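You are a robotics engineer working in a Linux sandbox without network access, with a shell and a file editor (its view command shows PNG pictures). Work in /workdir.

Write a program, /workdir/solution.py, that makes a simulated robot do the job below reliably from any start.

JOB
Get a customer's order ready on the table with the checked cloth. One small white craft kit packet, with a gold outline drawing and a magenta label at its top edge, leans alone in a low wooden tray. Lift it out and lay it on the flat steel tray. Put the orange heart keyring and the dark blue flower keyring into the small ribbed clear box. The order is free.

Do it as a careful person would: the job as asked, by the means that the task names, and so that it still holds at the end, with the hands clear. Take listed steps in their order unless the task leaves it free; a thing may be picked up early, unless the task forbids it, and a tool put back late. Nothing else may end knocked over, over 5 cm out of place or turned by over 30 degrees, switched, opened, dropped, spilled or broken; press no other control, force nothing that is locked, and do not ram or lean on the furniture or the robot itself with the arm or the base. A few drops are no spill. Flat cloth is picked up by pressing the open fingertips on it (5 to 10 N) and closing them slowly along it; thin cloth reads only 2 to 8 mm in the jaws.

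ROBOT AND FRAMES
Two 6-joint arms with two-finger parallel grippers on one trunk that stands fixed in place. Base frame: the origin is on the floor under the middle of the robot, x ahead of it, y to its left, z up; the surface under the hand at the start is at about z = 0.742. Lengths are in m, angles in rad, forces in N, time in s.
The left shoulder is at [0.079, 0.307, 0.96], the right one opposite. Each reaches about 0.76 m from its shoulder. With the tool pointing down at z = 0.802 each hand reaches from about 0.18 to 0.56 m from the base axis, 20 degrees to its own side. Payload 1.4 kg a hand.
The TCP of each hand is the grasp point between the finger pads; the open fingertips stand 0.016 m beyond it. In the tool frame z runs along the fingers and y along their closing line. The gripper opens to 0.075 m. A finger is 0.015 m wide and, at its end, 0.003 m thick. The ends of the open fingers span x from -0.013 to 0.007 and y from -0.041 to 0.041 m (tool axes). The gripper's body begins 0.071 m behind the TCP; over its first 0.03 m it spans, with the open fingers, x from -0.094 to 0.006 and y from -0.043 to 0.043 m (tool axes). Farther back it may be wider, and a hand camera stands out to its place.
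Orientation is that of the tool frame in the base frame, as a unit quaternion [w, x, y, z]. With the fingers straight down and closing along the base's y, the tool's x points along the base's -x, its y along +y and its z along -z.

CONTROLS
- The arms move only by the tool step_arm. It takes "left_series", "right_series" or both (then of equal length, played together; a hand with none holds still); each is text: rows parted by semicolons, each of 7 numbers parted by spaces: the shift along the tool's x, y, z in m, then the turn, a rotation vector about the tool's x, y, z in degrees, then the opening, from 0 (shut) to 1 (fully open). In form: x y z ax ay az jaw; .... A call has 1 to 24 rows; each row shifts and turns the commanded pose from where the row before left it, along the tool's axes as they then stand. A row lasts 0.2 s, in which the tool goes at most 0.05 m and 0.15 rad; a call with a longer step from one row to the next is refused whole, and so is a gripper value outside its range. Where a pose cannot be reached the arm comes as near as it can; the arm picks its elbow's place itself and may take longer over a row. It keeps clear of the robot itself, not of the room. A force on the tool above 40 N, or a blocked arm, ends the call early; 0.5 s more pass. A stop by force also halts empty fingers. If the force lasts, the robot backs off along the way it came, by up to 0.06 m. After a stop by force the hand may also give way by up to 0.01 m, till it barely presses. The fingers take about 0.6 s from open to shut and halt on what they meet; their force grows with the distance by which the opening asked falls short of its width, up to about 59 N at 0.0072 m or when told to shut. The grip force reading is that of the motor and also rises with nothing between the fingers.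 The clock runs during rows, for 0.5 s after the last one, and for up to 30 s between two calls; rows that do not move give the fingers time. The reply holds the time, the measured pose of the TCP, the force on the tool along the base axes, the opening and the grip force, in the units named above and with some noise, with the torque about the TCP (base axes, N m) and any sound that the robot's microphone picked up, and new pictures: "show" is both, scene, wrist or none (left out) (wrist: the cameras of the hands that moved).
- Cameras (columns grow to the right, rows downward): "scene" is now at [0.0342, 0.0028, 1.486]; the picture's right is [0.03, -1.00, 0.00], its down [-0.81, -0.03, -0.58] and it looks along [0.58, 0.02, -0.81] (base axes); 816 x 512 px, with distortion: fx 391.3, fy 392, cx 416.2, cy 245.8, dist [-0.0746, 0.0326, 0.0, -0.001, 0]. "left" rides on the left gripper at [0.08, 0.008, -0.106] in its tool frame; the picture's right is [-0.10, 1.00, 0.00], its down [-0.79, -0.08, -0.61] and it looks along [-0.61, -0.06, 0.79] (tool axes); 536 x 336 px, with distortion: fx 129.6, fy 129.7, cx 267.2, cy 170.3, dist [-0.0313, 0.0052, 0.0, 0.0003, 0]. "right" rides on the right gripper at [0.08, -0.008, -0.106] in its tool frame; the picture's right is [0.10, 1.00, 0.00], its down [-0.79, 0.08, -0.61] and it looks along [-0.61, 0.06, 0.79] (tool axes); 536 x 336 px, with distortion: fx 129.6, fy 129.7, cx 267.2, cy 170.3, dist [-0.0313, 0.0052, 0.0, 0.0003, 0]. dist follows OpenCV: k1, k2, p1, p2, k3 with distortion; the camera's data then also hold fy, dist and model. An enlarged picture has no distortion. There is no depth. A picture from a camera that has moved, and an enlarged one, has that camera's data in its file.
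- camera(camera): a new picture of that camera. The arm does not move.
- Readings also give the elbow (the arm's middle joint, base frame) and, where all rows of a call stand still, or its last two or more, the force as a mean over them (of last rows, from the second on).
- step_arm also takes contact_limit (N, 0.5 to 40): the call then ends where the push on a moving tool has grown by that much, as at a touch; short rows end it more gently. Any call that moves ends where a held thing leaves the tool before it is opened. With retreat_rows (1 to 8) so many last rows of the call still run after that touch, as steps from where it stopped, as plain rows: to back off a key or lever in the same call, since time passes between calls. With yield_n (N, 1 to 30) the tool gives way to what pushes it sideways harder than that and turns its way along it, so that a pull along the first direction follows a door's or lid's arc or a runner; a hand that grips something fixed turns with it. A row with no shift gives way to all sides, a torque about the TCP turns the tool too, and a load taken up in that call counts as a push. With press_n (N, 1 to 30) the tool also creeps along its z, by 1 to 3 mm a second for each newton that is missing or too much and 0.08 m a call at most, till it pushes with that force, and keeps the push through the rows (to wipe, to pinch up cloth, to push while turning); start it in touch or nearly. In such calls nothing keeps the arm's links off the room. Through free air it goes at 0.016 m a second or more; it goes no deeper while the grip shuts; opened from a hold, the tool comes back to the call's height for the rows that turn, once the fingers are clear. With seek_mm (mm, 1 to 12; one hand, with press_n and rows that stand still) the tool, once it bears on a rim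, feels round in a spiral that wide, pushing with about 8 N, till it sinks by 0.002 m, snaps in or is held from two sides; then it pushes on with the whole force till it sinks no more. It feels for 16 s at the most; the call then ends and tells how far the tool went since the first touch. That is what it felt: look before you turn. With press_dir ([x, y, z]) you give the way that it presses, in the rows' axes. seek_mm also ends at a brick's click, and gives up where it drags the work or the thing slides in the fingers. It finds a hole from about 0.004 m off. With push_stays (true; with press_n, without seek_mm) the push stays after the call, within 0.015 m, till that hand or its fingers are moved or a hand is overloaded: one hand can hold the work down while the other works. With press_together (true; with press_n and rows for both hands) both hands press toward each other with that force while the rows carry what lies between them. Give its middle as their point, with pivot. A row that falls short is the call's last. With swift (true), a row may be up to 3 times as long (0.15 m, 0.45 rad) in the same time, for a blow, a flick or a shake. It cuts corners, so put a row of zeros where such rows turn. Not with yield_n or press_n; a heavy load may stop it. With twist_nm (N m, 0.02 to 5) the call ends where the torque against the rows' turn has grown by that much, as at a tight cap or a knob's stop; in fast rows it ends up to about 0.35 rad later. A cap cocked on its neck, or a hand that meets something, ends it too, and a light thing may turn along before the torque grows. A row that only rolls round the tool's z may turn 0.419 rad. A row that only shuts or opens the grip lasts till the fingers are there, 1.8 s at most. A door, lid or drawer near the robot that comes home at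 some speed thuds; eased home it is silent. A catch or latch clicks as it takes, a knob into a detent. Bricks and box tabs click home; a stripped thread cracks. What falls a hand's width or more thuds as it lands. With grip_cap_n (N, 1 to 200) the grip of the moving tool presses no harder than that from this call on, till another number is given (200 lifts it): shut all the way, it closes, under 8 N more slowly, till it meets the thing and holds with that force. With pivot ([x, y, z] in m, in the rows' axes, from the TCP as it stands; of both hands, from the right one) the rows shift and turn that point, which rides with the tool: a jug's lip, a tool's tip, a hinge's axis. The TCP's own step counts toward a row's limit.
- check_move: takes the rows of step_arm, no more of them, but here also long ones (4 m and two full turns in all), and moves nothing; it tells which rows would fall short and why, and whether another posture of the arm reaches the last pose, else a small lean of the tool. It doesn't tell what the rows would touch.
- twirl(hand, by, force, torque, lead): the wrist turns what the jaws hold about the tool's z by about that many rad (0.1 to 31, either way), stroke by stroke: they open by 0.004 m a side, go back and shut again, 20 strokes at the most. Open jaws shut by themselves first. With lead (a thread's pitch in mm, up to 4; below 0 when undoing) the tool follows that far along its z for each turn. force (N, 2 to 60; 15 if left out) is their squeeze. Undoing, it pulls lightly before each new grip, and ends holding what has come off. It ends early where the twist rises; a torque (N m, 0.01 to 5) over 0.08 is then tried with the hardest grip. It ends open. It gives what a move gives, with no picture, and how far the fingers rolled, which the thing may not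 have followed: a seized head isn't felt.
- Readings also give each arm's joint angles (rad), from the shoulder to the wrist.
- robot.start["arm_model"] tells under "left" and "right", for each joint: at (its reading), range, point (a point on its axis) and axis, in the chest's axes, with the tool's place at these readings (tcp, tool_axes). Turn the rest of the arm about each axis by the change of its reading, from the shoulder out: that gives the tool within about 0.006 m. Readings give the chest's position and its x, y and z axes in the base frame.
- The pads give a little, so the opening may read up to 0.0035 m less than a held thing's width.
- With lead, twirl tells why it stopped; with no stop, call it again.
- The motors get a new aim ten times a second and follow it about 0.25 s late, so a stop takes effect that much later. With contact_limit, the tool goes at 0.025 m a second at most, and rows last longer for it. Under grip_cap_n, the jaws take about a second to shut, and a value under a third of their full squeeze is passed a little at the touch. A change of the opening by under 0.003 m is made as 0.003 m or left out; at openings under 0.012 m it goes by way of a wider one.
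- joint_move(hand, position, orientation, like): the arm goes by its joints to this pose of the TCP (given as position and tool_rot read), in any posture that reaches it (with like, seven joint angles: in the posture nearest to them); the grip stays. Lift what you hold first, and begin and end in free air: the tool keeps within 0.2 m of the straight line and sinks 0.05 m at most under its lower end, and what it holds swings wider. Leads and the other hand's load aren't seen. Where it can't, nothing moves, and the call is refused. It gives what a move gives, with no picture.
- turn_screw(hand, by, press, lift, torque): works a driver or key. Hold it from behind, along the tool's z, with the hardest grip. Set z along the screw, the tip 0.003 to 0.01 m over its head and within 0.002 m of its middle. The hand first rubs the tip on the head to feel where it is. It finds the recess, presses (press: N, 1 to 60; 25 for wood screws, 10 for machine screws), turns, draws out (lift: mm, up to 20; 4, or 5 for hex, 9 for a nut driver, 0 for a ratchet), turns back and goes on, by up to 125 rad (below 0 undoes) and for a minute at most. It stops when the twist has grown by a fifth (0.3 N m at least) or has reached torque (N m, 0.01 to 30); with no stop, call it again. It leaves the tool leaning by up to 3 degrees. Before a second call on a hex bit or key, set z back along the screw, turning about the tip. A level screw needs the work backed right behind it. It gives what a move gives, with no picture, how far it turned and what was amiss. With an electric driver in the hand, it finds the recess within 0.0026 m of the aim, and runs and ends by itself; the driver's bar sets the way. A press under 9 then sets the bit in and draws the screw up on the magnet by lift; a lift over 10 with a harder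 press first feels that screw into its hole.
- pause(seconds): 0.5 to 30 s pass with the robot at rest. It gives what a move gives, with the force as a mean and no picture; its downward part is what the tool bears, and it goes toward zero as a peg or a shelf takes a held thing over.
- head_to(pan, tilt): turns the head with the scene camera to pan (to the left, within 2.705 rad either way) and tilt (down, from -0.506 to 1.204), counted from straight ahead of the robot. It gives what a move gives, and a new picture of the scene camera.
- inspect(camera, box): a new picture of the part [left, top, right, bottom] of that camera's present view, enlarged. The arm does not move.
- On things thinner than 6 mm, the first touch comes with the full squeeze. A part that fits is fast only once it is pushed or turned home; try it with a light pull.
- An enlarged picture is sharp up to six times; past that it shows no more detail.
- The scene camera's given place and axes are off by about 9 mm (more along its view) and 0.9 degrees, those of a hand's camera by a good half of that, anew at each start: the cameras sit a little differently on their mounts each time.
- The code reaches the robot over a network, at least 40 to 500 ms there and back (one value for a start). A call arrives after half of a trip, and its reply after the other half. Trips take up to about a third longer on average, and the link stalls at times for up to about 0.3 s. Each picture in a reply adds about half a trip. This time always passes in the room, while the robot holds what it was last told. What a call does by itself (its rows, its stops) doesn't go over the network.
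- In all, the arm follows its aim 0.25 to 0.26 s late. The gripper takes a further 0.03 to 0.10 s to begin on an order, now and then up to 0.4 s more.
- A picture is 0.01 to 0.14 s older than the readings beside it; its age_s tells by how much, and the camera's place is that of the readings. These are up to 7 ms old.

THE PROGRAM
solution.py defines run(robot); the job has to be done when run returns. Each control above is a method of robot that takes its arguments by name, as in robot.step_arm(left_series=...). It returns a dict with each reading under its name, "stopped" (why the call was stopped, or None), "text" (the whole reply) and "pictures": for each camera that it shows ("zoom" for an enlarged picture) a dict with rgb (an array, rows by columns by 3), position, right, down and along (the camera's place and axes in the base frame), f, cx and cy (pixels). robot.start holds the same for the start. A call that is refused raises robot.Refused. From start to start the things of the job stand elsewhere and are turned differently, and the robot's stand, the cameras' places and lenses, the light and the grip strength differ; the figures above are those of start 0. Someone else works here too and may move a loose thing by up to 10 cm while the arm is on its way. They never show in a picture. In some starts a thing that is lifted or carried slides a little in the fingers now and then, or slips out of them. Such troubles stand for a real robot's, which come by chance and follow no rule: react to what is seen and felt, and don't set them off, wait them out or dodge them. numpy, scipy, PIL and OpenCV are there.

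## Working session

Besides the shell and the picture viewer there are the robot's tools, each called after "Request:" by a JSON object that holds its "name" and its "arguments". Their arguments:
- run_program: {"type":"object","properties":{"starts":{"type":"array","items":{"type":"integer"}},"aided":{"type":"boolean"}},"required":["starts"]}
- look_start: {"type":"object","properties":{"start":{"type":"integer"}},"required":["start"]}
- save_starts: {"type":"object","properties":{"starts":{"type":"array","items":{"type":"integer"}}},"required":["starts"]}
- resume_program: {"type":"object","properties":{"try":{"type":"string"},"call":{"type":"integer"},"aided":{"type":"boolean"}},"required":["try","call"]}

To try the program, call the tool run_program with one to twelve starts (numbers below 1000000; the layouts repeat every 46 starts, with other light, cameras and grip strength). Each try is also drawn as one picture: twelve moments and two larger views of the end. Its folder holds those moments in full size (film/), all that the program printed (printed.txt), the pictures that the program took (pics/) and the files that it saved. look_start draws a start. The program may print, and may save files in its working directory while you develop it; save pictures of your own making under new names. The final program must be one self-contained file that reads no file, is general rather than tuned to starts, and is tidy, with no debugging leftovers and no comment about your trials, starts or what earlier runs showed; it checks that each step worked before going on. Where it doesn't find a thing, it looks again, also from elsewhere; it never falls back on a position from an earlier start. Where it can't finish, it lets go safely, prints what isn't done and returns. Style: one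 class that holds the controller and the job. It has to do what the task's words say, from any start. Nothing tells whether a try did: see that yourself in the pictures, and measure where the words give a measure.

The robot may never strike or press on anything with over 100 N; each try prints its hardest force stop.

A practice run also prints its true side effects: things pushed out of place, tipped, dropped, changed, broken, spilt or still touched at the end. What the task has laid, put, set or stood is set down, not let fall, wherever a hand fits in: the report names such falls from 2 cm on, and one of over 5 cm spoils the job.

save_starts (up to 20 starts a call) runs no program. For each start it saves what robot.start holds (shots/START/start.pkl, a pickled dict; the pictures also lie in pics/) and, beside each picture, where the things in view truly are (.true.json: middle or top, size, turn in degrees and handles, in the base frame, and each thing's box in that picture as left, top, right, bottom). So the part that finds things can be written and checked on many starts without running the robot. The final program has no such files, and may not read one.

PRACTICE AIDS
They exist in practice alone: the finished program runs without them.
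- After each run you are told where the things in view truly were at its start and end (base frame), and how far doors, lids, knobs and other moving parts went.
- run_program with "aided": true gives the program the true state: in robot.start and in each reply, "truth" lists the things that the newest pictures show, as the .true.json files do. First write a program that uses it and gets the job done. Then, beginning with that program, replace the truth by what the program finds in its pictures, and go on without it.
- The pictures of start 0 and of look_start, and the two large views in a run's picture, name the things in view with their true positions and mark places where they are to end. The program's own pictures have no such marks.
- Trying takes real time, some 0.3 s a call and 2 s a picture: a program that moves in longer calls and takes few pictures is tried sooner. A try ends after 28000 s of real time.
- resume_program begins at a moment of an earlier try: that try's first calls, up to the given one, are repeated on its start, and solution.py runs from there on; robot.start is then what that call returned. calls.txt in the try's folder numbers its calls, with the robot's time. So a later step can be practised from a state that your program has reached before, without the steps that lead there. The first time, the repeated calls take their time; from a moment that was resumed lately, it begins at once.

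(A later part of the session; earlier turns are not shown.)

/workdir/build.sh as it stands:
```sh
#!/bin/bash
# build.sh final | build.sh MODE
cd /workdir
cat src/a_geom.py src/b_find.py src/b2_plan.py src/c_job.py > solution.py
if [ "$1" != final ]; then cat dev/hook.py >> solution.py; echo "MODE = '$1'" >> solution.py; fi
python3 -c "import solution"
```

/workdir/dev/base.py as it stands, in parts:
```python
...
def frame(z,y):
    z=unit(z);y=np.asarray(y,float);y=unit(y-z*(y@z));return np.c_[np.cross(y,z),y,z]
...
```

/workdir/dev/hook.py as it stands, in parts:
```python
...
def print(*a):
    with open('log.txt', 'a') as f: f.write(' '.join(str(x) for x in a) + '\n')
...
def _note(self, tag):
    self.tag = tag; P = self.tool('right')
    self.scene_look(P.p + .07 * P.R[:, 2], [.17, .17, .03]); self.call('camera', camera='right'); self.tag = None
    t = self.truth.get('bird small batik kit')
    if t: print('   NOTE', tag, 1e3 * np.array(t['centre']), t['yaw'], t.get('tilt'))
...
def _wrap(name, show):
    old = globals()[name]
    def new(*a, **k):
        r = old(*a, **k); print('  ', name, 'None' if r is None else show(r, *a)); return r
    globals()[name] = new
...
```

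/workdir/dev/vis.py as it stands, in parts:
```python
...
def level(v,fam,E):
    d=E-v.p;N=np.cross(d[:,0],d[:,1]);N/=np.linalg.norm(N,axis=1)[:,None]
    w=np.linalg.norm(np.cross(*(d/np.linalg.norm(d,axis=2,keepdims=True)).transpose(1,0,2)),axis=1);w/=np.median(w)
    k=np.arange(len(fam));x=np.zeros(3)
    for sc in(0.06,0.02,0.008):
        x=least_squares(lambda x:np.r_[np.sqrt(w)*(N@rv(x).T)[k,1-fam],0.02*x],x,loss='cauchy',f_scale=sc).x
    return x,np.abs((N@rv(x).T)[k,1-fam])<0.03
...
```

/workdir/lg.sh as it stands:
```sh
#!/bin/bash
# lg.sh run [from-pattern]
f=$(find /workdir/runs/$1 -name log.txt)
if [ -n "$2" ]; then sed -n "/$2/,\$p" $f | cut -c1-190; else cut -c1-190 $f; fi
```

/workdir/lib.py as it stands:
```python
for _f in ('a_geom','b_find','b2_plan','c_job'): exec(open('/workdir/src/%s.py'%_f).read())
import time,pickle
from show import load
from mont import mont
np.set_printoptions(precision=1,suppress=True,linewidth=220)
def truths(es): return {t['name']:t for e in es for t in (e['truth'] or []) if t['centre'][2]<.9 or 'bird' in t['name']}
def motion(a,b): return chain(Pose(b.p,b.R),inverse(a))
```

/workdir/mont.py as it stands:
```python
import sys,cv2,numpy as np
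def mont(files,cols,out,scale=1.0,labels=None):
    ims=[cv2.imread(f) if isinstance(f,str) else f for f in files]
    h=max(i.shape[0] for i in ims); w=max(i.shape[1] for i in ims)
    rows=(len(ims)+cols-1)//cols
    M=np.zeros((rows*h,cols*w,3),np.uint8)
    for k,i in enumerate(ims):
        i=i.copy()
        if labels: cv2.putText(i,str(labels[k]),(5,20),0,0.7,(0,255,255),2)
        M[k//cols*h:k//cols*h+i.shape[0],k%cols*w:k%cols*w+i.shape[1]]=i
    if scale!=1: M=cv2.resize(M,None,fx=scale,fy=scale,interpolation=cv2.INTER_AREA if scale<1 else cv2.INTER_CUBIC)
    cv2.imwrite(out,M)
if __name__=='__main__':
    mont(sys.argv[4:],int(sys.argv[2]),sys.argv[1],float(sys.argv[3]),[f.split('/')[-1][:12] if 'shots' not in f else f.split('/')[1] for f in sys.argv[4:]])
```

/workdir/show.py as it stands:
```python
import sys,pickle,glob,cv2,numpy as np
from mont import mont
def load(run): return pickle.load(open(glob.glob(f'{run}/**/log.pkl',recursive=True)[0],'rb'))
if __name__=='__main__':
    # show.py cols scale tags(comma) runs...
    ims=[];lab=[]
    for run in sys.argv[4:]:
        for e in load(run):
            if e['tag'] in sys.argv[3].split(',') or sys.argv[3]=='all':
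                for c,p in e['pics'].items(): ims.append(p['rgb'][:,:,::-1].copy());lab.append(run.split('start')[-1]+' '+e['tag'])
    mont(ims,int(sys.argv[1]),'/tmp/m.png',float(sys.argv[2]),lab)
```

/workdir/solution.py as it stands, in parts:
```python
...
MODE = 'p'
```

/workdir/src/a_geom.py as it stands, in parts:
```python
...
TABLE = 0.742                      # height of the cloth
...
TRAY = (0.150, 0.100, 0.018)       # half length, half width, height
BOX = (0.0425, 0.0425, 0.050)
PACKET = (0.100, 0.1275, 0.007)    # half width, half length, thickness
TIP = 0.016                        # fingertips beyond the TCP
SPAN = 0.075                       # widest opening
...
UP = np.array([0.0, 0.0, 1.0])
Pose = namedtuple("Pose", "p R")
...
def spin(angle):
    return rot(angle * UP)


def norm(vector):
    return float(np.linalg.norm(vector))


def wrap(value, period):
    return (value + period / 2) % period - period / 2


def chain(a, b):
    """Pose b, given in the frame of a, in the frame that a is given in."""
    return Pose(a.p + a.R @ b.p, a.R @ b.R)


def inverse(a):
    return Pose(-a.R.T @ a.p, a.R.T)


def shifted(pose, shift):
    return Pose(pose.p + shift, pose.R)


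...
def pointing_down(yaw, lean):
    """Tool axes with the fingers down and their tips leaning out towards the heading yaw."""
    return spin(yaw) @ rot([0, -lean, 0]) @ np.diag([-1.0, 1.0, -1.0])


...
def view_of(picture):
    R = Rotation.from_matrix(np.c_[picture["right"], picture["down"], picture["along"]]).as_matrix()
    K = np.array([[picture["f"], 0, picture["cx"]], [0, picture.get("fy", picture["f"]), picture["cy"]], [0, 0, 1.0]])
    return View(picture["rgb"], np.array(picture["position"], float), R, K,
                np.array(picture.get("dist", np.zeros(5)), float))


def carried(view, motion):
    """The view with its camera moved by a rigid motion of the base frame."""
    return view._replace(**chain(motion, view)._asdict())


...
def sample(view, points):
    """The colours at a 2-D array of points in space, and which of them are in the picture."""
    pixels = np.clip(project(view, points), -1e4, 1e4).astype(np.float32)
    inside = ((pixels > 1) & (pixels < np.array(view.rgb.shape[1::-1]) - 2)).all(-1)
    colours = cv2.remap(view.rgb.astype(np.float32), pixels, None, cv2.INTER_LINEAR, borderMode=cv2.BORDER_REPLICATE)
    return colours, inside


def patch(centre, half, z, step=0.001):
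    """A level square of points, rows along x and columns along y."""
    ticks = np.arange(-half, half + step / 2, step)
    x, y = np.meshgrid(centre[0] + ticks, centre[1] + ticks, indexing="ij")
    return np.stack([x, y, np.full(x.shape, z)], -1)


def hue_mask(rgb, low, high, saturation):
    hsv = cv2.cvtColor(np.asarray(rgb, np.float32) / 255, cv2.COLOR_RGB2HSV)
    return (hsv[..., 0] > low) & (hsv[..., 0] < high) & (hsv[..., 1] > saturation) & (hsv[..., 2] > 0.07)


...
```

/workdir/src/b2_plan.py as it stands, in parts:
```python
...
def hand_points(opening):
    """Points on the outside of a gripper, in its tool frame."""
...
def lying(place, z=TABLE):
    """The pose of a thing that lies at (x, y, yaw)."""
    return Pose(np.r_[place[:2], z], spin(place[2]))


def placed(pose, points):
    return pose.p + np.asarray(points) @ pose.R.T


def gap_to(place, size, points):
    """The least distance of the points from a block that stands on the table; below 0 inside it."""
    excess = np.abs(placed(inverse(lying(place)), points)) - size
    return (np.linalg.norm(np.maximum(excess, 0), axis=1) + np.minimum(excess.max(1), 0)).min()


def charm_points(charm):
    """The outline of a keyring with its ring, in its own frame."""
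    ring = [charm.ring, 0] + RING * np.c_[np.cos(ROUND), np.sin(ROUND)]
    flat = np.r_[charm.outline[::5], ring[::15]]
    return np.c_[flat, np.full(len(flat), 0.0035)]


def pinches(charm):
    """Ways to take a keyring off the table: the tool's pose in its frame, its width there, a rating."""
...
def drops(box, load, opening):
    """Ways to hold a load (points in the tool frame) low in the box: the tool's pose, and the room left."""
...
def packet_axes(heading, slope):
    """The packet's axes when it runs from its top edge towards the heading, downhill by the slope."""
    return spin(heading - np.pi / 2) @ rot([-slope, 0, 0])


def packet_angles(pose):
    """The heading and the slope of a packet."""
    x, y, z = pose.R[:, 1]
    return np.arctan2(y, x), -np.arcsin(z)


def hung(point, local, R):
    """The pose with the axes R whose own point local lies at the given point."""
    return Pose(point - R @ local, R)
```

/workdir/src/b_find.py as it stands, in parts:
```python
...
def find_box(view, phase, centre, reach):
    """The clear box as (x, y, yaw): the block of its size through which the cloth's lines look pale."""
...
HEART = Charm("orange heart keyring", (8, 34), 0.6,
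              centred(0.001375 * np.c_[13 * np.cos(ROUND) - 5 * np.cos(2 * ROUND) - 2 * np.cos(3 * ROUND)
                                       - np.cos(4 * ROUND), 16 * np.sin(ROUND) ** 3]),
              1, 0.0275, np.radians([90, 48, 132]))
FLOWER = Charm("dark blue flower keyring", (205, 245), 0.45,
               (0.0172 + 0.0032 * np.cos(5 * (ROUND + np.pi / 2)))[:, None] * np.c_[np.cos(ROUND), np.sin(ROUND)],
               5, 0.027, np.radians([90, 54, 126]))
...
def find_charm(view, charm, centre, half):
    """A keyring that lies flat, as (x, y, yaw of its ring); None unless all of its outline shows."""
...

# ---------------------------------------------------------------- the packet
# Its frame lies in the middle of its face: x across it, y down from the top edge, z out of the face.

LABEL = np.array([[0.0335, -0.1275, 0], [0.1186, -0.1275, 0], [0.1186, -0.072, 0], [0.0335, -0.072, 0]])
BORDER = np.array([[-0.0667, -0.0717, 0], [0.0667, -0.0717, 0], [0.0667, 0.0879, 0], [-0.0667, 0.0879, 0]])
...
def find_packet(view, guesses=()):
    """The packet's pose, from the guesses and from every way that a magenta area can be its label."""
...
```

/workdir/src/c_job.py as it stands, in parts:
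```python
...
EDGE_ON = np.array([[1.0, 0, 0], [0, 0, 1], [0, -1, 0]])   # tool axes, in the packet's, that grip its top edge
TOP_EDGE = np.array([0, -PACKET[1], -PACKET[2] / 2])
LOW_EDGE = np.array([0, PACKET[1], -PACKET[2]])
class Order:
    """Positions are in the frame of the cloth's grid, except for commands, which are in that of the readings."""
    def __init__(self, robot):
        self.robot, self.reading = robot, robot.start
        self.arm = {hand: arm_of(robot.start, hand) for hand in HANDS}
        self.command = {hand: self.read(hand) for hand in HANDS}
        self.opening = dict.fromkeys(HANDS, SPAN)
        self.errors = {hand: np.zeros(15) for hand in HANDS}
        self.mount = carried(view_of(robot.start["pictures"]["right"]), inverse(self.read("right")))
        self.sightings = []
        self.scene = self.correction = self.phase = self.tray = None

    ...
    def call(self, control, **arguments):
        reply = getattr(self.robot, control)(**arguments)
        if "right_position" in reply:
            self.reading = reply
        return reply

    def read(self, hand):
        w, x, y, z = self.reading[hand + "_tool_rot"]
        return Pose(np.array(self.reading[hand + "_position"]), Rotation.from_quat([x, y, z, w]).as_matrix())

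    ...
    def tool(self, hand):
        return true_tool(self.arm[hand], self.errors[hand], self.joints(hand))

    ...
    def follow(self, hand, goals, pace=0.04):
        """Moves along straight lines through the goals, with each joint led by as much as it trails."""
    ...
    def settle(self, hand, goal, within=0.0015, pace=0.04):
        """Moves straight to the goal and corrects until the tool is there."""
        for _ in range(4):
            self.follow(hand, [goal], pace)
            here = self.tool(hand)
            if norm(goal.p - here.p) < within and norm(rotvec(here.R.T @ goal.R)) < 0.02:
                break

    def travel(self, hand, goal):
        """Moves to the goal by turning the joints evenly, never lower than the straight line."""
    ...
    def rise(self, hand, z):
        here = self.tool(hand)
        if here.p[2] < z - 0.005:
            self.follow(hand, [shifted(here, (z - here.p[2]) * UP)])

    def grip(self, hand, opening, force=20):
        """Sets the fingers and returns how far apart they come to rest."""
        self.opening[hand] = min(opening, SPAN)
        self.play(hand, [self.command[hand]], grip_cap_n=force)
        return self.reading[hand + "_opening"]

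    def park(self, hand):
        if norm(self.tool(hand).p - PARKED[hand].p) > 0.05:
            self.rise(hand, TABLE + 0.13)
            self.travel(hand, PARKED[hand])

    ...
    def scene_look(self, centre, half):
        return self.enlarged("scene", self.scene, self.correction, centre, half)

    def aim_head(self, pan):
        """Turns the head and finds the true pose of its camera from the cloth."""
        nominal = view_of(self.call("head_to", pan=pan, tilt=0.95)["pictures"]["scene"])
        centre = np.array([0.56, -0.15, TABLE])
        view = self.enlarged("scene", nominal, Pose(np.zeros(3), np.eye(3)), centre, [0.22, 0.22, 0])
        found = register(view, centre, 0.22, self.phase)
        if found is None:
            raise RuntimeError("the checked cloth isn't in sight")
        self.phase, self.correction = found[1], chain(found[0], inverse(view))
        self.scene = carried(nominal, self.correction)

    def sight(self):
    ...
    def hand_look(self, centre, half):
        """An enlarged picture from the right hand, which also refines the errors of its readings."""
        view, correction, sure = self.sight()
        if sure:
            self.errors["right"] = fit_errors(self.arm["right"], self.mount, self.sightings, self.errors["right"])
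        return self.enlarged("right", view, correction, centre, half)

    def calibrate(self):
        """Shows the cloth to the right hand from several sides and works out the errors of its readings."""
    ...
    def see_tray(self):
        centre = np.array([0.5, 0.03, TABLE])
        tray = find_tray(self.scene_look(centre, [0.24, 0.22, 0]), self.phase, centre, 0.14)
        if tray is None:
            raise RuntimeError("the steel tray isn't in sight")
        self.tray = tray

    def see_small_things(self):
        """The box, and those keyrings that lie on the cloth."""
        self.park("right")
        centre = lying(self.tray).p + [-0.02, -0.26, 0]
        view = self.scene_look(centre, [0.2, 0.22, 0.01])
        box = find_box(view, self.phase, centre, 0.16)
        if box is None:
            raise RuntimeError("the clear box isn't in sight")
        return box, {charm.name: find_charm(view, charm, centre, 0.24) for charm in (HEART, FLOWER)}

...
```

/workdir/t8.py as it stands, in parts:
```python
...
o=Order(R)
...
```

View /tmp/m.png

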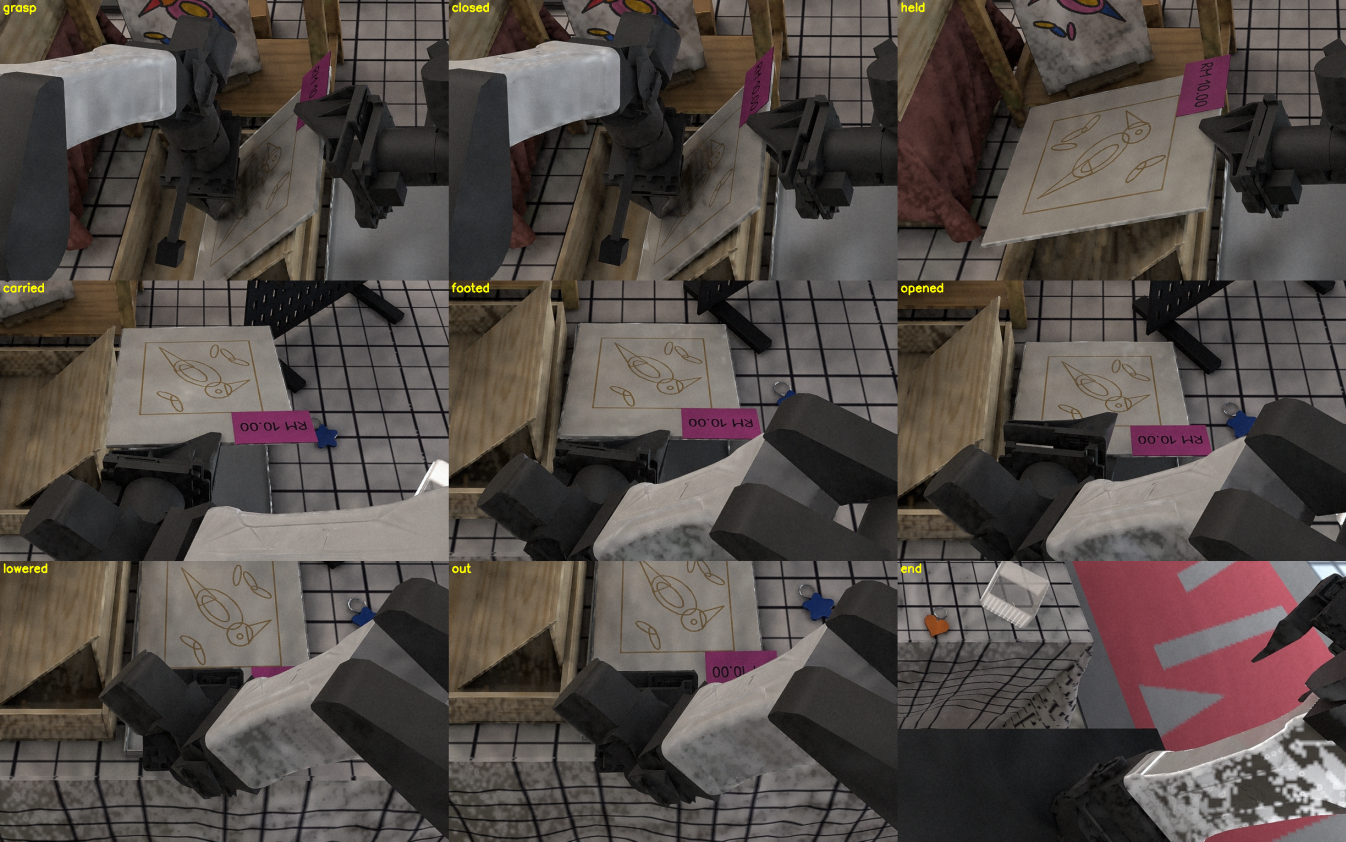

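```bash
cd /workdir
python3 - <<'EOF'
s=open('src/c_job.py').read()
i=s.index('    def see_small_things(self):')
s=s[:i]+'''    def prepare(self):
        self.see_tray()
        self.calibrate()

    # ------------------------------------------------------------ the keyrings

    def see_small_things(self):
        """The box, and the places of the keyrings (None for one that doesn't lie on the cloth)."""
        self.park("right")
        centre = lying(self.tray).p + [-0.02, -0.24, 0]
        view = self.scene_look(centre, [0.2, 0.24, 0.01])
        box = find_box(view, self.phase, centre, 0.18)
        if box is None:
            raise RuntimeError("the clear box isn't in sight")
        places = {charm.name: find_charm(view, charm, centre, 0.26) for charm in (HEART, FLOWER)}
        return box, {name: place for name, place in places.items()
                     if place is not None and gap_to(box, BOX, [lying(place).p]) > 0}

    def holding(self):
        return self.opening["right"] == 0 and self.reading["right_opening"] > 0.003

    def choose_pinch(self, charm, place, blocks):
        """The pinch that the arm reaches easily and that keeps the open fingers off the blocks."""
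        def merit(pinch):
            pose = chain(lying(place), pinch[0])
            points = placed(pose, hand_points(pinch[1] + 0.016))
            room = sum(min(gap_to(*block, points), 0.012) for block in blocks)
            ease = min(self.ease("right", pose), self.ease("right", shifted(pose, 0.08 * UP)))
            return pinch[2] + 60 * room + ease_merit(ease)

        return max(pinches(charm), key=merit)[:2]

    def pick_charm(self, charm, place, blocks):
        """Takes a keyring off the cloth; returns its outline in the tool frame."""
        for _ in range(3):
            pinch, width = self.choose_pinch(charm, place, blocks)
            self.opening["right"] = min(width + 0.016, SPAN)
            self.travel("right", shifted(chain(lying(place), pinch), 0.07 * UP))
            expected = place
            place = find_charm(self.hand_look(lying(place).p, [0.05, 0.05, 0]), charm, place, 0.09)
            if place is None:
                raise RuntimeError(f"the {charm.name} isn't where it was")
            if norm(place[:2] - expected[:2]) < 0.01 and abs(wrap(place[2] - expected[2], 2 * np.pi)) < 0.25:
                break
        goal = chain(lying(place), pinch)
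        self.settle("right", shifted(goal, 0.014 * UP))
        self.settle("right", shifted(goal, -0.002 * UP), 0.003, 0.006)
        if not width - 0.012 < self.grip("right", 0) < width + 0.004:
            self.grip("right", width + 0.016)
            raise RuntimeError(f"the fingers missed the {charm.name}")
        return placed(chain(inverse(self.tool("right")), lying(place)), charm_points(charm))

    def choose_drop(self, box, load, opening):
        """The pose low in the box that leaves room at its walls, is easily reached and keeps the load level."""
        def merit(drop):
            ease = min(self.ease("right", drop[0]), self.ease("right", shifted(drop[0], 0.06 * UP)))
            return 100 * min(drop[1], 0.007) - 10 * np.ptp(load @ drop[0].R[2]) + ease_merit(ease)

        return max(drops(box, load, opening), key=merit)[0]

    def look_into(self, box):
        return self.hand_look(lying(box).p + 0.02 * UP, [0.08, 0.08, 0.02])

    def drop_charm(self, load, box):
        """Lets the held keyring go low in the box; returns where the box stands."""
        opening = self.reading["right_opening"] + 0.007
        self.rise("right", self.tool("right").p[2] + 0.075)
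        for _ in range(3):
            self.travel("right", shifted(self.choose_drop(box, load, opening), 0.062 * UP))
            view, expected = self.look_into(box), box
            box = find_box(view, self.phase, expected, 0.03)
            if box is None:
                box = find_box(view, self.phase, expected, 0.12)
            if box is None:
                raise RuntimeError("the clear box isn't where it was")
            if norm(box[:2] - expected[:2]) < 0.015:
                break
        goal = self.choose_drop(box, load, opening)
        self.settle("right", shifted(goal, 0.05 * UP), 0.002)
        self.settle("right", goal, 0.005, 0.012)
        self.grip("right", opening)
        self.follow("right", [shifted(goal, 0.08 * UP)], 0.015)
        return box

    def put_back(self, pose):
        """Sets a held keyring down where it was taken."""
        self.rise("right", pose.p[2] + 0.075)
        self.travel("right", shifted(pose, 0.075 * UP))
        self.settle("right", shifted(pose, 0.002 * UP), 0.004, 0.02)
        self.grip("right", self.reading["right_opening"] + 0.012)

    def stow(self, charm):
        box, places = self.see_small_things()
        place = places.pop(charm.name, None)
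        if place is None:
            self.opening["right"] = SPAN
            self.travel("right", shifted(self.choose_drop(box, np.zeros((1, 3)), 0.04), 0.1 * UP))
        else:
            beyond = (np.r_[self.tray[0] + TRAY[0] + 0.28, place[1], 0], (0.3, 0.5, 0.5))
            others = [(np.r_[placed(lying(other), [0.008, 0, 0])[:2], other[2]], (0.032, 0.022, 0.008))
                      for other in places.values()]
            load = self.pick_charm(charm, place, [(box, BOX), (self.tray, TRAY), beyond] + others)
            taken = self.tool("right")
            try:
                box = self.drop_charm(load, box)
            finally:
                if self.holding():
                    self.put_back(taken)
        if not shows_in_box(self.look_into(box), charm, box):
            raise RuntimeError(f"the {charm.name} doesn't show in the box")

    # ------------------------------------------------------------ the packet

    def see_packet(self, guesses=()):
        """The packet's pose, looked for about the guesses or else all around the trays; None if it doesn't show."""
        if guesses:
            view = self.scene_look([placed(guess, np.r_[LABEL, BORDER]) for guess in guesses], 0.025)
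        else:
            view = self.scene_look(lying(self.tray).p + [0, 0.12, 0.08], [0.2, 0.28, 0.03])
        return find_packet(view, guesses)

    def push_up(self, packet):
        """The left hand pushes the packet's lower half in until its top edge stands clear, and stays there."""
        heading = packet_angles(packet)[0]
        rest, inward = placed(packet, TOP_EDGE), spin(heading) @ [-1, 0, 0]
        finger = hung(placed(packet, [-0.006, 0.075, 0]), [0, 0, TIP], pointing_down(heading - np.pi / 2, 0.26))
        self.opening["left"] = 0
        self.travel("left", shifted(finger, 0.12 * UP))
        self.follow("left", [shifted(finger, 0.03 * UP)])
        self.follow("left", [finger], 0.01)
        pushed, wanted = 0, 0.035
        while pushed < 0.09:
            pushed += wanted
            self.follow("left", [shifted(finger, pushed * inward)], 0.008)
            feet = [placed(packet, LOW_EDGE) + share * wanted * inward for share in (0, 0.4, 0.8, 1.2)]
            packet = self.see_packet([hung(foot, LOW_EDGE, packet_axes(heading, np.arctan2(
                (rest - foot)[2], (rest - foot) @ inward))) for foot in feet])
            if packet is None:
                raise RuntimeError("the packet isn't in sight beside the left hand")
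            wanted = 0.046 - norm(placed(packet, TOP_EDGE) - rest)
            if wanted < 0.008:
                return packet
        raise RuntimeError("the packet doesn't slide up its support")

    def take_packet(self, packet):
        """The right hand takes the packet by its top edge; returns the tool's pose in the packet's frame."""
        packet = self.push_up(packet)
        hold = Pose(TOP_EDGE + [0.01, 0.011, 0], spin(np.radians(-10)) @ EDGE_ON)
        axes = packet_axes(packet_angles(packet)[0], np.radians(15))
        goal = chain(hung(placed(packet, TOP_EDGE), TOP_EDGE, axes), hold)
        self.opening["right"] = 0.055
        self.travel("right", Pose(goal.p + [-0.08, -0.18, 0.02], spin(-0.6) @ goal.R))
        self.follow("right", [shifted(goal, -0.05 * goal.R[:, 2])])
        self.settle("right", shifted(goal, -0.03 * goal.R[:, 2]), 0.002)
        self.settle("right", goal, 0.002, 0.01)
        self.note("grasp")
        self.grip("right", 0, 8)
        away, outward = self.tool("left"), axes[:, 1] * [1, 1, 0]
        self.follow("left", [shifted(away, 0.03 * outward + 0.06 * UP), shifted(away, 0.08 * outward + 0.16 * UP)], 0.015)
        self.grip("right", 0, 25)
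        self.park("left")
        if not self.holding():
            raise RuntimeError("the fingers missed the packet")
        return self.see_hold(hold)

    def see_hold(self, hold):
        """How the packet sits in the right hand; as given if the camera can't tell."""
        packet = self.see_packet([chain(self.tool("right"), inverse(hold))])
        return hold if packet is None else chain(inverse(packet), self.tool("right"))

    def lay_packet(self, hold):
        tray = lying(self.tray)
        way = [((0.015, 0.2, 0.218), 90, 10), ((-0.015, 0.15, 0.218), 60, 10), ((-0.03, 0.08, 0.213), 30, 12),
               ((-0.025, -0.005, 0.198), 0, 18)]
        self.follow("right", [chain(Pose(tray.p + at, packet_axes(*np.radians(angles))), hold) for at, *angles in way], 0.025)
        foot = placed(tray, [PACKET[1], 0, TRAY[2] - 0.002])
        leaning = hung(foot, LOW_EDGE, packet_axes(self.tray[2], np.radians(25)))
        for height in (0.06, 0.02):
            self.settle("right", chain(shifted(leaning, height * UP), hold), 0.004, 0.025)
            hold = self.see_hold(hold)
        self.settle("right", chain(leaning, hold), 0.003, 0.008)
        self.note("footed")

        def lowered(part, opening):
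            packet = hung(foot, LOW_EDGE, packet_axes(self.tray[2], np.radians(25 - 23 * part)))
            R = packet_axes(self.tray[2], np.radians(25 + 25 * part))
            edge = placed(packet, [hold.p[0], -PACKET[1], -PACKET[2]])
            return Pose(edge + R @ [0, 0.011, opening / 2], R @ spin(np.radians(-10 + 15 * part)) @ EDGE_ON)

        for opening in (0.02, 0.035, 0.05):
            self.opening["right"] = opening
            self.follow("right", [lowered(0, opening)], 0.004)
        self.follow("right", [lowered(part, 0.05) for part in np.linspace(0.1, 1, 10)], 0.01)
        self.note("lowered")
        self.follow("right", [shifted(lowered(1, 0.05), [-0.028, 0, 0.004])], 0.005)

    def serve_packet(self):
        self.park("right")
        self.see_tray()
        packet = self.see_packet()
        if packet is None:
            raise RuntimeError("the packet isn't in sight")
        packet = self.see_packet([packet]) or packet
        if packet_angles(packet)[1] < 0.5:
            raise RuntimeError("the packet doesn't lean")
        self.lay_packet(self.take_packet(packet))
        self.park("right")
        self.see_packet()

    # ------------------------------------------------------------ the job

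    def attempt(self, step, *arguments):
        """Tries a step a few times, with the head turned another way each time; tells whether it got done."""
        for pan in (0, 0, -0.2, 0.2, 0)[:TRIES]:
            try:
                if pan != self.pan:
                    self.park("right")
                    self.aim_head(pan)
                step(*arguments)
                return True
            except (RuntimeError, self.robot.Refused) as setback:
                print("Setback:", setback)
        return False

    def fulfil(self):
        global TRIES
        TRIES = 5
        if self.attempt(self.prepare):
            if "k" in MODE:
                for charm in (HEART, FLOWER):
                    self.attempt(self.stow, charm)
            TRIES = 1
            if "p" in MODE:
                self.attempt(self.serve_packet)
        self.note("end")


def run(robot):
    Order(robot).fulfil()
'''
s=s.replace("self.scene = self.correction = self.phase = self.tray = None","self.pan = self.scene = self.correction = self.phase = self.tray = None")
s=s.replace('''        nominal = view_of(self.call("head_to", pan=pan, tilt=0.95)["pictures"]["scene"])
''','''        self.pan, nominal = None, view_of(self.call("head_to", pan=pan, tilt=0.95)["pictures"]["scene"])
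''')
s=s.replace("        self.scene = carried(nominal, self.correction)\n","        self.pan, self.scene = pan, carried(nominal, self.correction)\n")
open('src/c_job.py','w').write(s)
s=open('src/b2_plan.py').read()
s=s.replace('''def charm_points(charm):''','''def ease_merit(ease):
    """Rates the leeway of the joints: none is bad, and more than 0.15 rad is no better."""
    return 5 * min(ease, 0.15) + 40 * min(ease - 0.02, 0)


def charm_points(charm):''')
open('src/b2_plan.py','w').write(s)
s=open('src/b_find.py').read()
s=s.replace('''

# ---------------------------------------------------------------- the packet
''','''

def shows_in_box(view, charm, box):
    """Whether a good part of the keyring's colour shows on the floor of the box."""
    points = patch((0, 0), BOX[0] - 0.004, TABLE + 0.01) @ spin(box[2]).T + np.r_[box[:2], 0]
    colours, inside = sample(view, points)
    return np.count_nonzero(hue_mask(colours, *charm.hue, 0.8 * charm.saturation) & inside) > 300


# ---------------------------------------------------------------- the packet
''')
open('src/b_find.py','w').write(s)
s=open('dev/hook.py').read()
s=s.replace("self.scene_look(P.p + .07 * P.R[:, 2], [.17, .17, .03]); self.call('camera', camera='right'); self.tag = None",
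"self.scene_look(P.p + .07 * P.R[:, 2], [.17, .17, .03]) if tag != 'end' else self.scene_look(lying(self.tray).p - [0, .04, 0], [.2, .38, .03]); self.tag = None")
s+='''
_wrap('shows_in_box', lambda r, *a: r)
'''
open('dev/hook.py','w').write(s)
EOF
./build.sh kp
cat > sm.py <<'EOF'
# sm.py runs... : compact summary
import sys,glob,re
for run in sys.argv[1:]:
    f=glob.glob(f'{run}/**/log.txt',recursive=True)
    if not f: print(run,'no log');continue
    L=open(f[0]).read().split('\n');o=[]
    for l in L:
        if l.startswith(('Setback','Traceback','Not done')) or 'Error' in l: o.append('  '+l[:170])
        elif 'fit_errors n' in l and not any('fit_' in x for x in o): o.append('  '+re.sub(' +',' ',l))
        elif re.search(r'find_(tray|box|packet) None',l): o.append(l)
        elif re.match(r'\d+ \d+s',l) and re.search(r'N +\S',l): o.append('  '+re.sub(' +',' ',l)[:230])
        elif 'NOTE end' in l or 'NOTE footed' in l: o.append(l)
    print(run);print('\n'.join(o))
EOF
```

```text
(no output)
```

Request:
{"name": "run_program", "arguments": {"starts": [1,7,13,4,15,22], "aided": true}}

```text
start 1: the program ran to its end; ended at 234 s after 140 calls; force stops 0; side effects: none; picture: runs/011_start1/film.png
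truly, at the start (base frame, m): bird small batik kit middle [0.529, 0.217, 0.827], turned 180.0 degrees; bun tray middle [0.5, 0.0, 0.751], turned 180.0 degrees; heart keyring middle [0.463, -0.143, 0.745], turned 90.0 degrees; ribbed clear box middle [0.386, -0.346, 0.767], turned 112.0 degrees; flower keyring middle [0.534, -0.234, 0.745], turned -102.0 degrees; wooden small kit tray middle [0.51, 0.22, 0.82], turned 180.0 degrees; wooden big kit tray middle [0.685, 0.515, 1.03], turned 180.0 degrees; fish large batik kit middle [0.685, 0.477, 1.106], turned 180.0 degrees; butterfly large batik kit middle [0.685, 0.486, 1.104], turned 180.0 degrees; flower large batik kit middle [0.685, 0.469, 1.111], turned 180.0 degrees; turtle large batik kit middle [0.685, 0.46, 1.119], turned 180.0 degrees; heart keyring middle [0.688, -0.136, 0.949], turned -141.0 degrees; star keyring middle [0.689, -0.138, 1.169], turned -141.0 degrees
truly, at the end (base frame, m): bird small batik kit middle [0.511, -0.009, 0.764], turned 90.0 degrees; bun tray middle [0.496, 0.0, 0.751], turned 180.0 degrees; heart keyring middle [0.382, -0.35, 0.749], turned 155.0 degrees; ribbed clear box middle [0.386, -0.346, 0.767], turned 112.0 degrees; flower keyring middle [0.389, -0.347, 0.756], turned -69.0 degrees; wooden small kit tray middle [0.51, 0.219, 0.82], turned 180.0 degrees; wooden big kit tray middle [0.685, 0.515, 1.03], turned 180.0 degrees; butterfly large batik kit middle [0.685, 0.486, 1.104], turned 180.0 degrees; fish large batik kit middle [0.685, 0.477, 1.106], turned 180.0 degrees; flower large batik kit middle [0.685, 0.469, 1.111], turned 180.0 degrees; turtle large batik kit middle [0.685, 0.46, 1.119], turned 180.0 degrees

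start 7: the program ran to its end; ended at 195 s after 102 calls; force stops 0; side effects: small batik kit is still touched; picture: runs/011_start7/film.png
truly, at the start (base frame, m): bird small batik kit middle [0.58, 0.317, 0.827], turned 180.0 degrees; bun tray middle [0.55, 0.1, 0.751], turned 180.0 degrees; heart keyring middle [0.446, -0.076, 0.745], turned 86.0 degrees; ribbed clear box middle [0.453, -0.227, 0.767], turned 99.0 degrees; flower keyring middle [0.592, -0.038, 0.745], turned -99.0 degrees; wooden small kit tray middle [0.56, 0.32, 0.82], turned 180.0 degrees; heart keyring middle [0.738, -0.036, 0.949], turned -141.0 degrees
truly, at the end (base frame, m): bird small batik kit middle [0.587, 0.269, 0.846], turned 180.0 degrees; bun tray middle [0.55, 0.1, 0.751], turned 180.0 degrees; heart keyring middle [0.451, -0.23, 0.749], turned -169.0 degrees; ribbed clear box middle [0.453, -0.227, 0.767], turned 99.0 degrees; flower keyring middle [0.592, -0.038, 0.745], turned -99.0 degrees; wooden small kit tray middle [0.56, 0.32, 0.82], turned 180.0 degrees; framed drawing middle [0.8, 0.375, 0.93], turned 118.0 degrees; bamboo shelf middle [0.825, 0.345, 0.985], turned 180.0 degrees; wooden big kit tray middle [0.735, 0.615, 1.03], turned 180.0 degrees; craft kit box middle [0.955, 0.35, 0.774], turned 100.0 degrees; heart keyring middle [0.738, -0.036, 0.949], turned -141.0 degrees; flower large batik kit middle [0.735, 0.569, 1.111], turned 180.0 degrees; turtle large batik kit middle [0.735, 0.56, 1.119], turned 180.0 degrees; fish large batik kit middle [0.735, 0.577, 1.106], turned 180.0 degrees; butterfly large batik kit middle [0.735, 0.586, 1.104], turned 180.0 degrees

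start 13: the program ran to its end; ended at 221 s after 125 calls; force stops 0; side effects: small batik kit is still touched; picture: runs/011_start13/film.png
truly, at the start (base frame, m): bird small batik kit middle [0.479, 0.217, 0.827], turned 180.0 degrees; bun tray middle [0.45, 0.0, 0.751], turned 180.0 degrees; heart keyring middle [0.314, -0.272, 0.745], turned -22.0 degrees; ribbed clear box middle [0.437, -0.333, 0.767], turned -131.0 degrees; flower keyring middle [0.493, -0.198, 0.745], turned 33.0 degrees; wooden small kit tray middle [0.46, 0.22, 0.82], turned 180.0 degrees; wooden big kit tray middle [0.635, 0.515, 1.03], turned 180.0 degrees; fish large batik kit middle [0.635, 0.477, 1.106], turned 180.0 degrees; flower large batik kit middle [0.635, 0.469, 1.111], turned 180.0 degrees; butterfly large batik kit middle [0.635, 0.486, 1.104], turned 180.0 degrees; turtle large batik kit middle [0.635, 0.46, 1.119], turned 180.0 degrees; heart keyring middle [0.638, -0.136, 0.949], turned -141.0 degrees; star keyring middle [0.685, -0.194, 0.949], turned -141.0 degrees; framed drawing middle [0.7, 0.275, 0.93], turned 118.0 degrees; pegboard stand middle [0.706, -0.205, 1.06], turned 129.0 degrees; flower keyring middle [0.728, -0.25, 0.949], turned -141.0 degrees
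truly, at the end (base frame, m): bird small batik kit middle [0.48, 0.208, 0.861], turned 178.0 degrees; bun tray middle [0.45, 0.0, 0.751], turned 180.0 degrees; heart keyring middle [0.314, -0.272, 0.745], turned -22.0 degrees; ribbed clear box middle [0.437, -0.333, 0.767], turned -131.0 degrees; flower keyring middle [0.452, -0.341, 0.749], turned -19.0 degrees; wooden small kit tray middle [0.46, 0.22, 0.82], turned 180.0 degrees; framed drawing middle [0.7, 0.275, 0.93], turned 118.0 degrees; heart keyring middle [0.638, -0.136, 0.949], turned -141.0 degrees; bamboo shelf middle [0.725, 0.245, 0.985], turned 180.0 degrees; wooden big kit tray middle [0.635, 0.515, 1.03], turned 180.0 degrees; star keyring middle [0.685, -0.194, 0.949], turned -141.0 degrees; star keyring middle [0.639, -0.138, 1.169], turned -141.0 degrees; flower large batik kit middle [0.635, 0.469, 1.111], turned 180.0 degrees; turtle large batik kit middle [0.635, 0.46, 1.119], turned 180.0 degrees; fish large batik kit middle [0.635, 0.477, 1.106], turned 180.0 degrees; butterfly large batik kit middle [0.635, 0.486, 1.104], turned 180.0 degrees

start 4: the program ran to its end; ended at 190 s after 96 calls; force stops 0; side effects: small batik kit is still touched; picture: runs/011_start4/film.png
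truly, at the start (base frame, m): bird small batik kit middle [0.579, 0.217, 0.827], turned 180.0 degrees; bun tray middle [0.55, 0.0, 0.751], turned 180.0 degrees; heart keyring middle [0.463, -0.156, 0.745], turned -121.0 degrees; ribbed clear box middle [0.476, -0.26, 0.767], turned 86.0 degrees; flower keyring middle [0.587, -0.259, 0.745], turned -3.0 degrees; wooden small kit tray middle [0.56, 0.22, 0.82], turned 180.0 degrees; heart keyring middle [0.738, -0.136, 0.949], turned -141.0 degrees
truly, at the end (base frame, m): bird small batik kit middle [0.584, 0.172, 0.849], turned -180.0 degrees; bun tray middle [0.55, 0.0, 0.751], turned 180.0 degrees; heart keyring middle [0.475, -0.256, 0.749], turned -88.0 degrees; ribbed clear box middle [0.476, -0.26, 0.767], turned 86.0 degrees; flower keyring middle [0.587, -0.259, 0.745], turned -3.0 degrees; wooden small kit tray middle [0.56, 0.22, 0.82], turned 180.0 degrees; framed drawing middle [0.8, 0.275, 0.93], turned 118.0 degrees; heart keyring middle [0.738, -0.136, 0.949], turned -141.0 degrees; bamboo shelf middle [0.825, 0.245, 0.985], turned 180.0 degrees; star keyring middle [0.785, -0.194, 0.949], turned -141.0 degrees; wooden big kit tray middle [0.735, 0.515, 1.03], turned 180.0 degrees; star keyring middle [0.739, -0.138, 1.169], turned -141.0 degrees; pegboard stand middle [0.806, -0.205, 1.06], turned 129.0 degrees; craft kit box middle [0.955, 0.25, 0.774], turned 100.0 degrees; standing mirror middle [0.834, 0.192, 1.242], turned 90.0 degrees; mini easel middle [0.817, 0.315, 1.221], turned -90.0 degrees

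start 15: the program ran to its end; ended at 282 s after 144 calls; force stops 0; side effects: none; picture: runs/011_start15/film.png
truly, at the start (base frame, m): bird small batik kit middle [0.53, 0.317, 0.827], turned 180.0 degrees; bun tray middle [0.5, 0.1, 0.751], turned 180.0 degrees; heart keyring middle [0.389, -0.097, 0.745], turned -72.0 degrees; ribbed clear box middle [0.468, -0.258, 0.767], turned 109.0 degrees; flower keyring middle [0.528, -0.102, 0.745], turned -108.0 degrees; wooden small kit tray middle [0.51, 0.32, 0.82], turned 180.0 degrees; heart keyring middle [0.688, -0.036, 0.949], turned -141.0 degrees; wooden big kit tray middle [0.685, 0.615, 1.03], turned 180.0 degrees; star keyring middle [0.735, -0.094, 0.949], turned -141.0 degrees
truly, at the end (base frame, m): bird small batik kit middle [0.509, 0.085, 0.759], turned 89.0 degrees; bun tray middle [0.498, 0.099, 0.751], turned -180.0 degrees; heart keyring middle [0.469, -0.259, 0.749], turned -73.0 degrees; ribbed clear box middle [0.468, -0.258, 0.767], turned 109.0 degrees; flower keyring middle [0.558, -0.043, 0.745], turned -94.0 degrees; wooden small kit tray middle [0.51, 0.318, 0.82], turned -180.0 degrees; wooden big kit tray middle [0.685, 0.615, 1.03], turned 180.0 degrees

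start 22: the program ran to its end; ended at 270 s after 132 calls; force stops 0; side effects: none; picture: runs/011_start22/film.png
truly, at the start (base frame, m): bird small batik kit middle [0.53, 0.267, 0.827], turned 180.0 degrees; bun tray middle [0.5, 0.05, 0.751], turned 180.0 degrees; heart keyring middle [0.388, -0.271, 0.745], turned 46.0 degrees; ribbed clear box middle [0.524, -0.213, 0.767], turned -80.0 degrees; flower keyring middle [0.553, -0.111, 0.745], turned -158.0 degrees; wooden small kit tray middle [0.51, 0.27, 0.82], turned 180.0 degrees; heart keyring middle [0.688, -0.086, 0.949], turned -141.0 degrees; wooden big kit tray middle [0.685, 0.565, 1.03], turned 180.0 degrees; star keyring middle [0.735, -0.144, 0.949], turned -141.0 degrees; turtle large batik kit middle [0.685, 0.51, 1.119], turned 180.0 degrees; flower large batik kit middle [0.685, 0.519, 1.111], turned 180.0 degrees; fish large batik kit middle [0.685, 0.527, 1.106], turned 180.0 degrees; butterfly large batik kit middle [0.685, 0.536, 1.104], turned 180.0 degrees; star keyring middle [0.689, -0.088, 1.169], turned -141.0 degrees
truly, at the end (base frame, m): bird small batik kit middle [0.513, 0.048, 0.761], turned 90.0 degrees; bun tray middle [0.499, 0.05, 0.751], turned 180.0 degrees; heart keyring middle [0.528, -0.218, 0.749], turned -175.0 degrees; ribbed clear box middle [0.524, -0.213, 0.767], turned -80.0 degrees; flower keyring middle [0.553, -0.111, 0.745], turned -158.0 degrees; wooden small kit tray middle [0.51, 0.269, 0.82], turned 180.0 degrees; wooden big kit tray middle [0.685, 0.565, 1.03], turned 180.0 degrees
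```

```bash
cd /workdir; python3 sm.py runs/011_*
```

```text
runs/011_start1
   fit_errors n7 dq [ 0.1 -0.5 0.5 -1.1 0.7 -0.9] base [-5.7 1. 0.9] cam [-0.5 -0.2 -0.1] [ -0.1 3.1 -12.2] res [0.4 1.2 0.8] last [-0. -0.3 0.1]
  Setback: the fingers missed the orange heart keyring
  43 82s follow<rise<drop_charm r [ 366.2 -140.6 833.5] F [ 2. 2. -1.] open 18.2 0N stopped in row 4 (right hand): the held thing left the tool; the commanded pose is now the measured one stopped in row 4 (right hand): the held thin
  Setback: the right hand was stopped: stopped in row 4 (right hand): the held thing left the tool; the commanded pose is now the measured one
   NOTE footed [517. -10. 814.] 90.0 23
   NOTE end [511.  -9. 764.] 90.0 0
runs/011_start13
   fit_errors n7 dq [ 0.4 -0.2 0.1 -0.4 2.1 3.8] base [10.8 0.1 1.1] cam [-0.3 -0.4 0. ] [-2.8 2.6 2.3] res [1. 2.5 1.5] last [ 0.3 -1.2 0.4]
  Setback: the orange heart keyring isn't where it was
  Setback: the orange heart keyring isn't where it was
  Setback: the orange heart keyring isn't where it was
  Setback: the orange heart keyring isn't where it was
  Setback: the orange heart keyring isn't where it was
  67 134s follow<rise<drop_charm r [ 504.6 -197.9 805.5] F [-3. -2. 1.] open 12.9 0N stopped in row 3 (right hand): the held thing left the tool; the commanded pose is now the measured one stopped in row 3 (right hand): the held thi
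  Setback: the right hand was stopped: stopped in row 3 (right hand): the held thing left the tool; the commanded pose is now the measured one
  91 167s follow<settle<drop_charm r [ 450.2 -338. 764. ] F [-0. -1. 2.] open 14.6 0N stopped in row 3 (right hand): the held thing left the tool; the commanded pose is now the measured one stopped in row 3 (right hand): the held th
  Setback: the right hand was stopped: stopped in row 3 (right hand): the held thing left the tool; the commanded pose is now the measured one
  124 221s follow<take_packet<serve_packet l [473.7 254.4 857.6] F [ 0. -1. -3.] open 0.0 44N stopped in row 6 (right hand): the held thing left the tool; the commanded pose is now the measured one stopped in row 6 (right hand): the
  Setback: the left hand was stopped: stopped in row 6 (right hand): the held thing left the tool; the commanded pose is now the measured one
   NOTE end [481. 208. 864.] 178.0 33
runs/011_start15
   fit_errors n7 dq [-0.2 -0.2 0.6 5.2 1.2 -3. ] base [20.5 6.1 -2.9] cam [-0.2 -0.9 -0.1] [-3.5 1. 6.9] res [2.7 2.7 3.4] last [ 0.1 -0.4 0.2]
  Setback: the fingers missed the dark blue flower keyring
  Setback: the dark blue flower keyring isn't where it was
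  Setback: the dark blue flower keyring isn't where it was
  Setback: the dark blue flower keyring isn't where it was
  Setback: the dark blue flower keyring isn't where it was
   NOTE footed [518.  87. 813.] 90.0 23
   NOTE end [509.  85. 759.] 89.0 4
runs/011_start22
   fit_errors n7 dq [ 0.6 -0.3 0.5 1.5 2.6 -0.7] base [11.9 2.7 -0.2] cam [-0.3 -0.3 0. ] [12.4 -4.4 -7.2] res [0.6 1.2 0.9] last [ 0.5 -0.8 0.5]
  Setback: the dark blue flower keyring isn't where it was
  Setback: the dark blue flower keyring isn't where it was
  Setback: the dark blue flower keyring isn't where it was
  Setback: the dark blue flower keyring isn't where it was
  Setback: the dark blue flower keyring isn't where it was
   NOTE footed [519.  44. 812.] 90.0 24
   NOTE end [513.  48. 761.] 90.0 2
runs/011_start4
   fit_errors n7 dq [ 0.1 -0.2 -0.2 0.6 1.2 -2. ] base [16. 0.6 -2.4] cam [-0.3 -0.2 -0.1] [-3. -0.5 7.1] res [0.7 1.2 0.6] last [-0. -0.1 0.6]
  Setback: the dark blue flower keyring isn't where it was
  Setback: the dark blue flower keyring isn't where it was
  Setback: the dark blue flower keyring isn't where it was
  Setback: the dark blue flower keyring isn't where it was
  Setback: the dark blue flower keyring isn't where it was
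  Setback: the left hand can't reach that far
   NOTE end [584. 172. 849.] -180.0 50
runs/011_start7
   fit_errors n7 dq [-0.7 0.1 -0.1 0.5 -1.6 -3.3] base [-2.5 -1.4 0.1] cam [-0.3 -0.8 -0.1] [ 2.9 1.3 -8.8] res [1.9 2.1 3.2] last [ 0.8 -1.3 0.4]
  Setback: the dark blue flower keyring isn't where it was
  Setback: the dark blue flower keyring isn't where it was
  Setback: the dark blue flower keyring isn't where it was
  Setback: the dark blue flower keyring isn't where it was
  Setback: the dark blue flower keyring isn't where it was
   find_packet None
  Setback: the packet isn't in sight beside the left hand
   NOTE end [587. 269. 846.] 180.0 49
```

```bash
cd /workdir && python3 - <<'EOF'
from lib import *
ims=[];lab=[]
for st,idx in((13,0),(15,-1),(22,-1),(4,-1),(7,-1)):
    L=load(f'runs/011_start{st}');E=[e for e in L if e['tag']=='pick_charm' and 'zoom' in e['pics']]
    ims.append(E[idx]['pics']['zoom']['rgb'][:,:,::-1].copy());lab.append(st)
E=[e for e in L if e['tag']=='see_packet'];ims.append(cv2.resize(E[-1]['pics']['zoom']['rgb'][:,:,::-1].copy(),(536,335)));lab.append('7p')
mont(ims,3,'/tmp/m.png',.8,lab)
EOF
```

```text
(no output)
```

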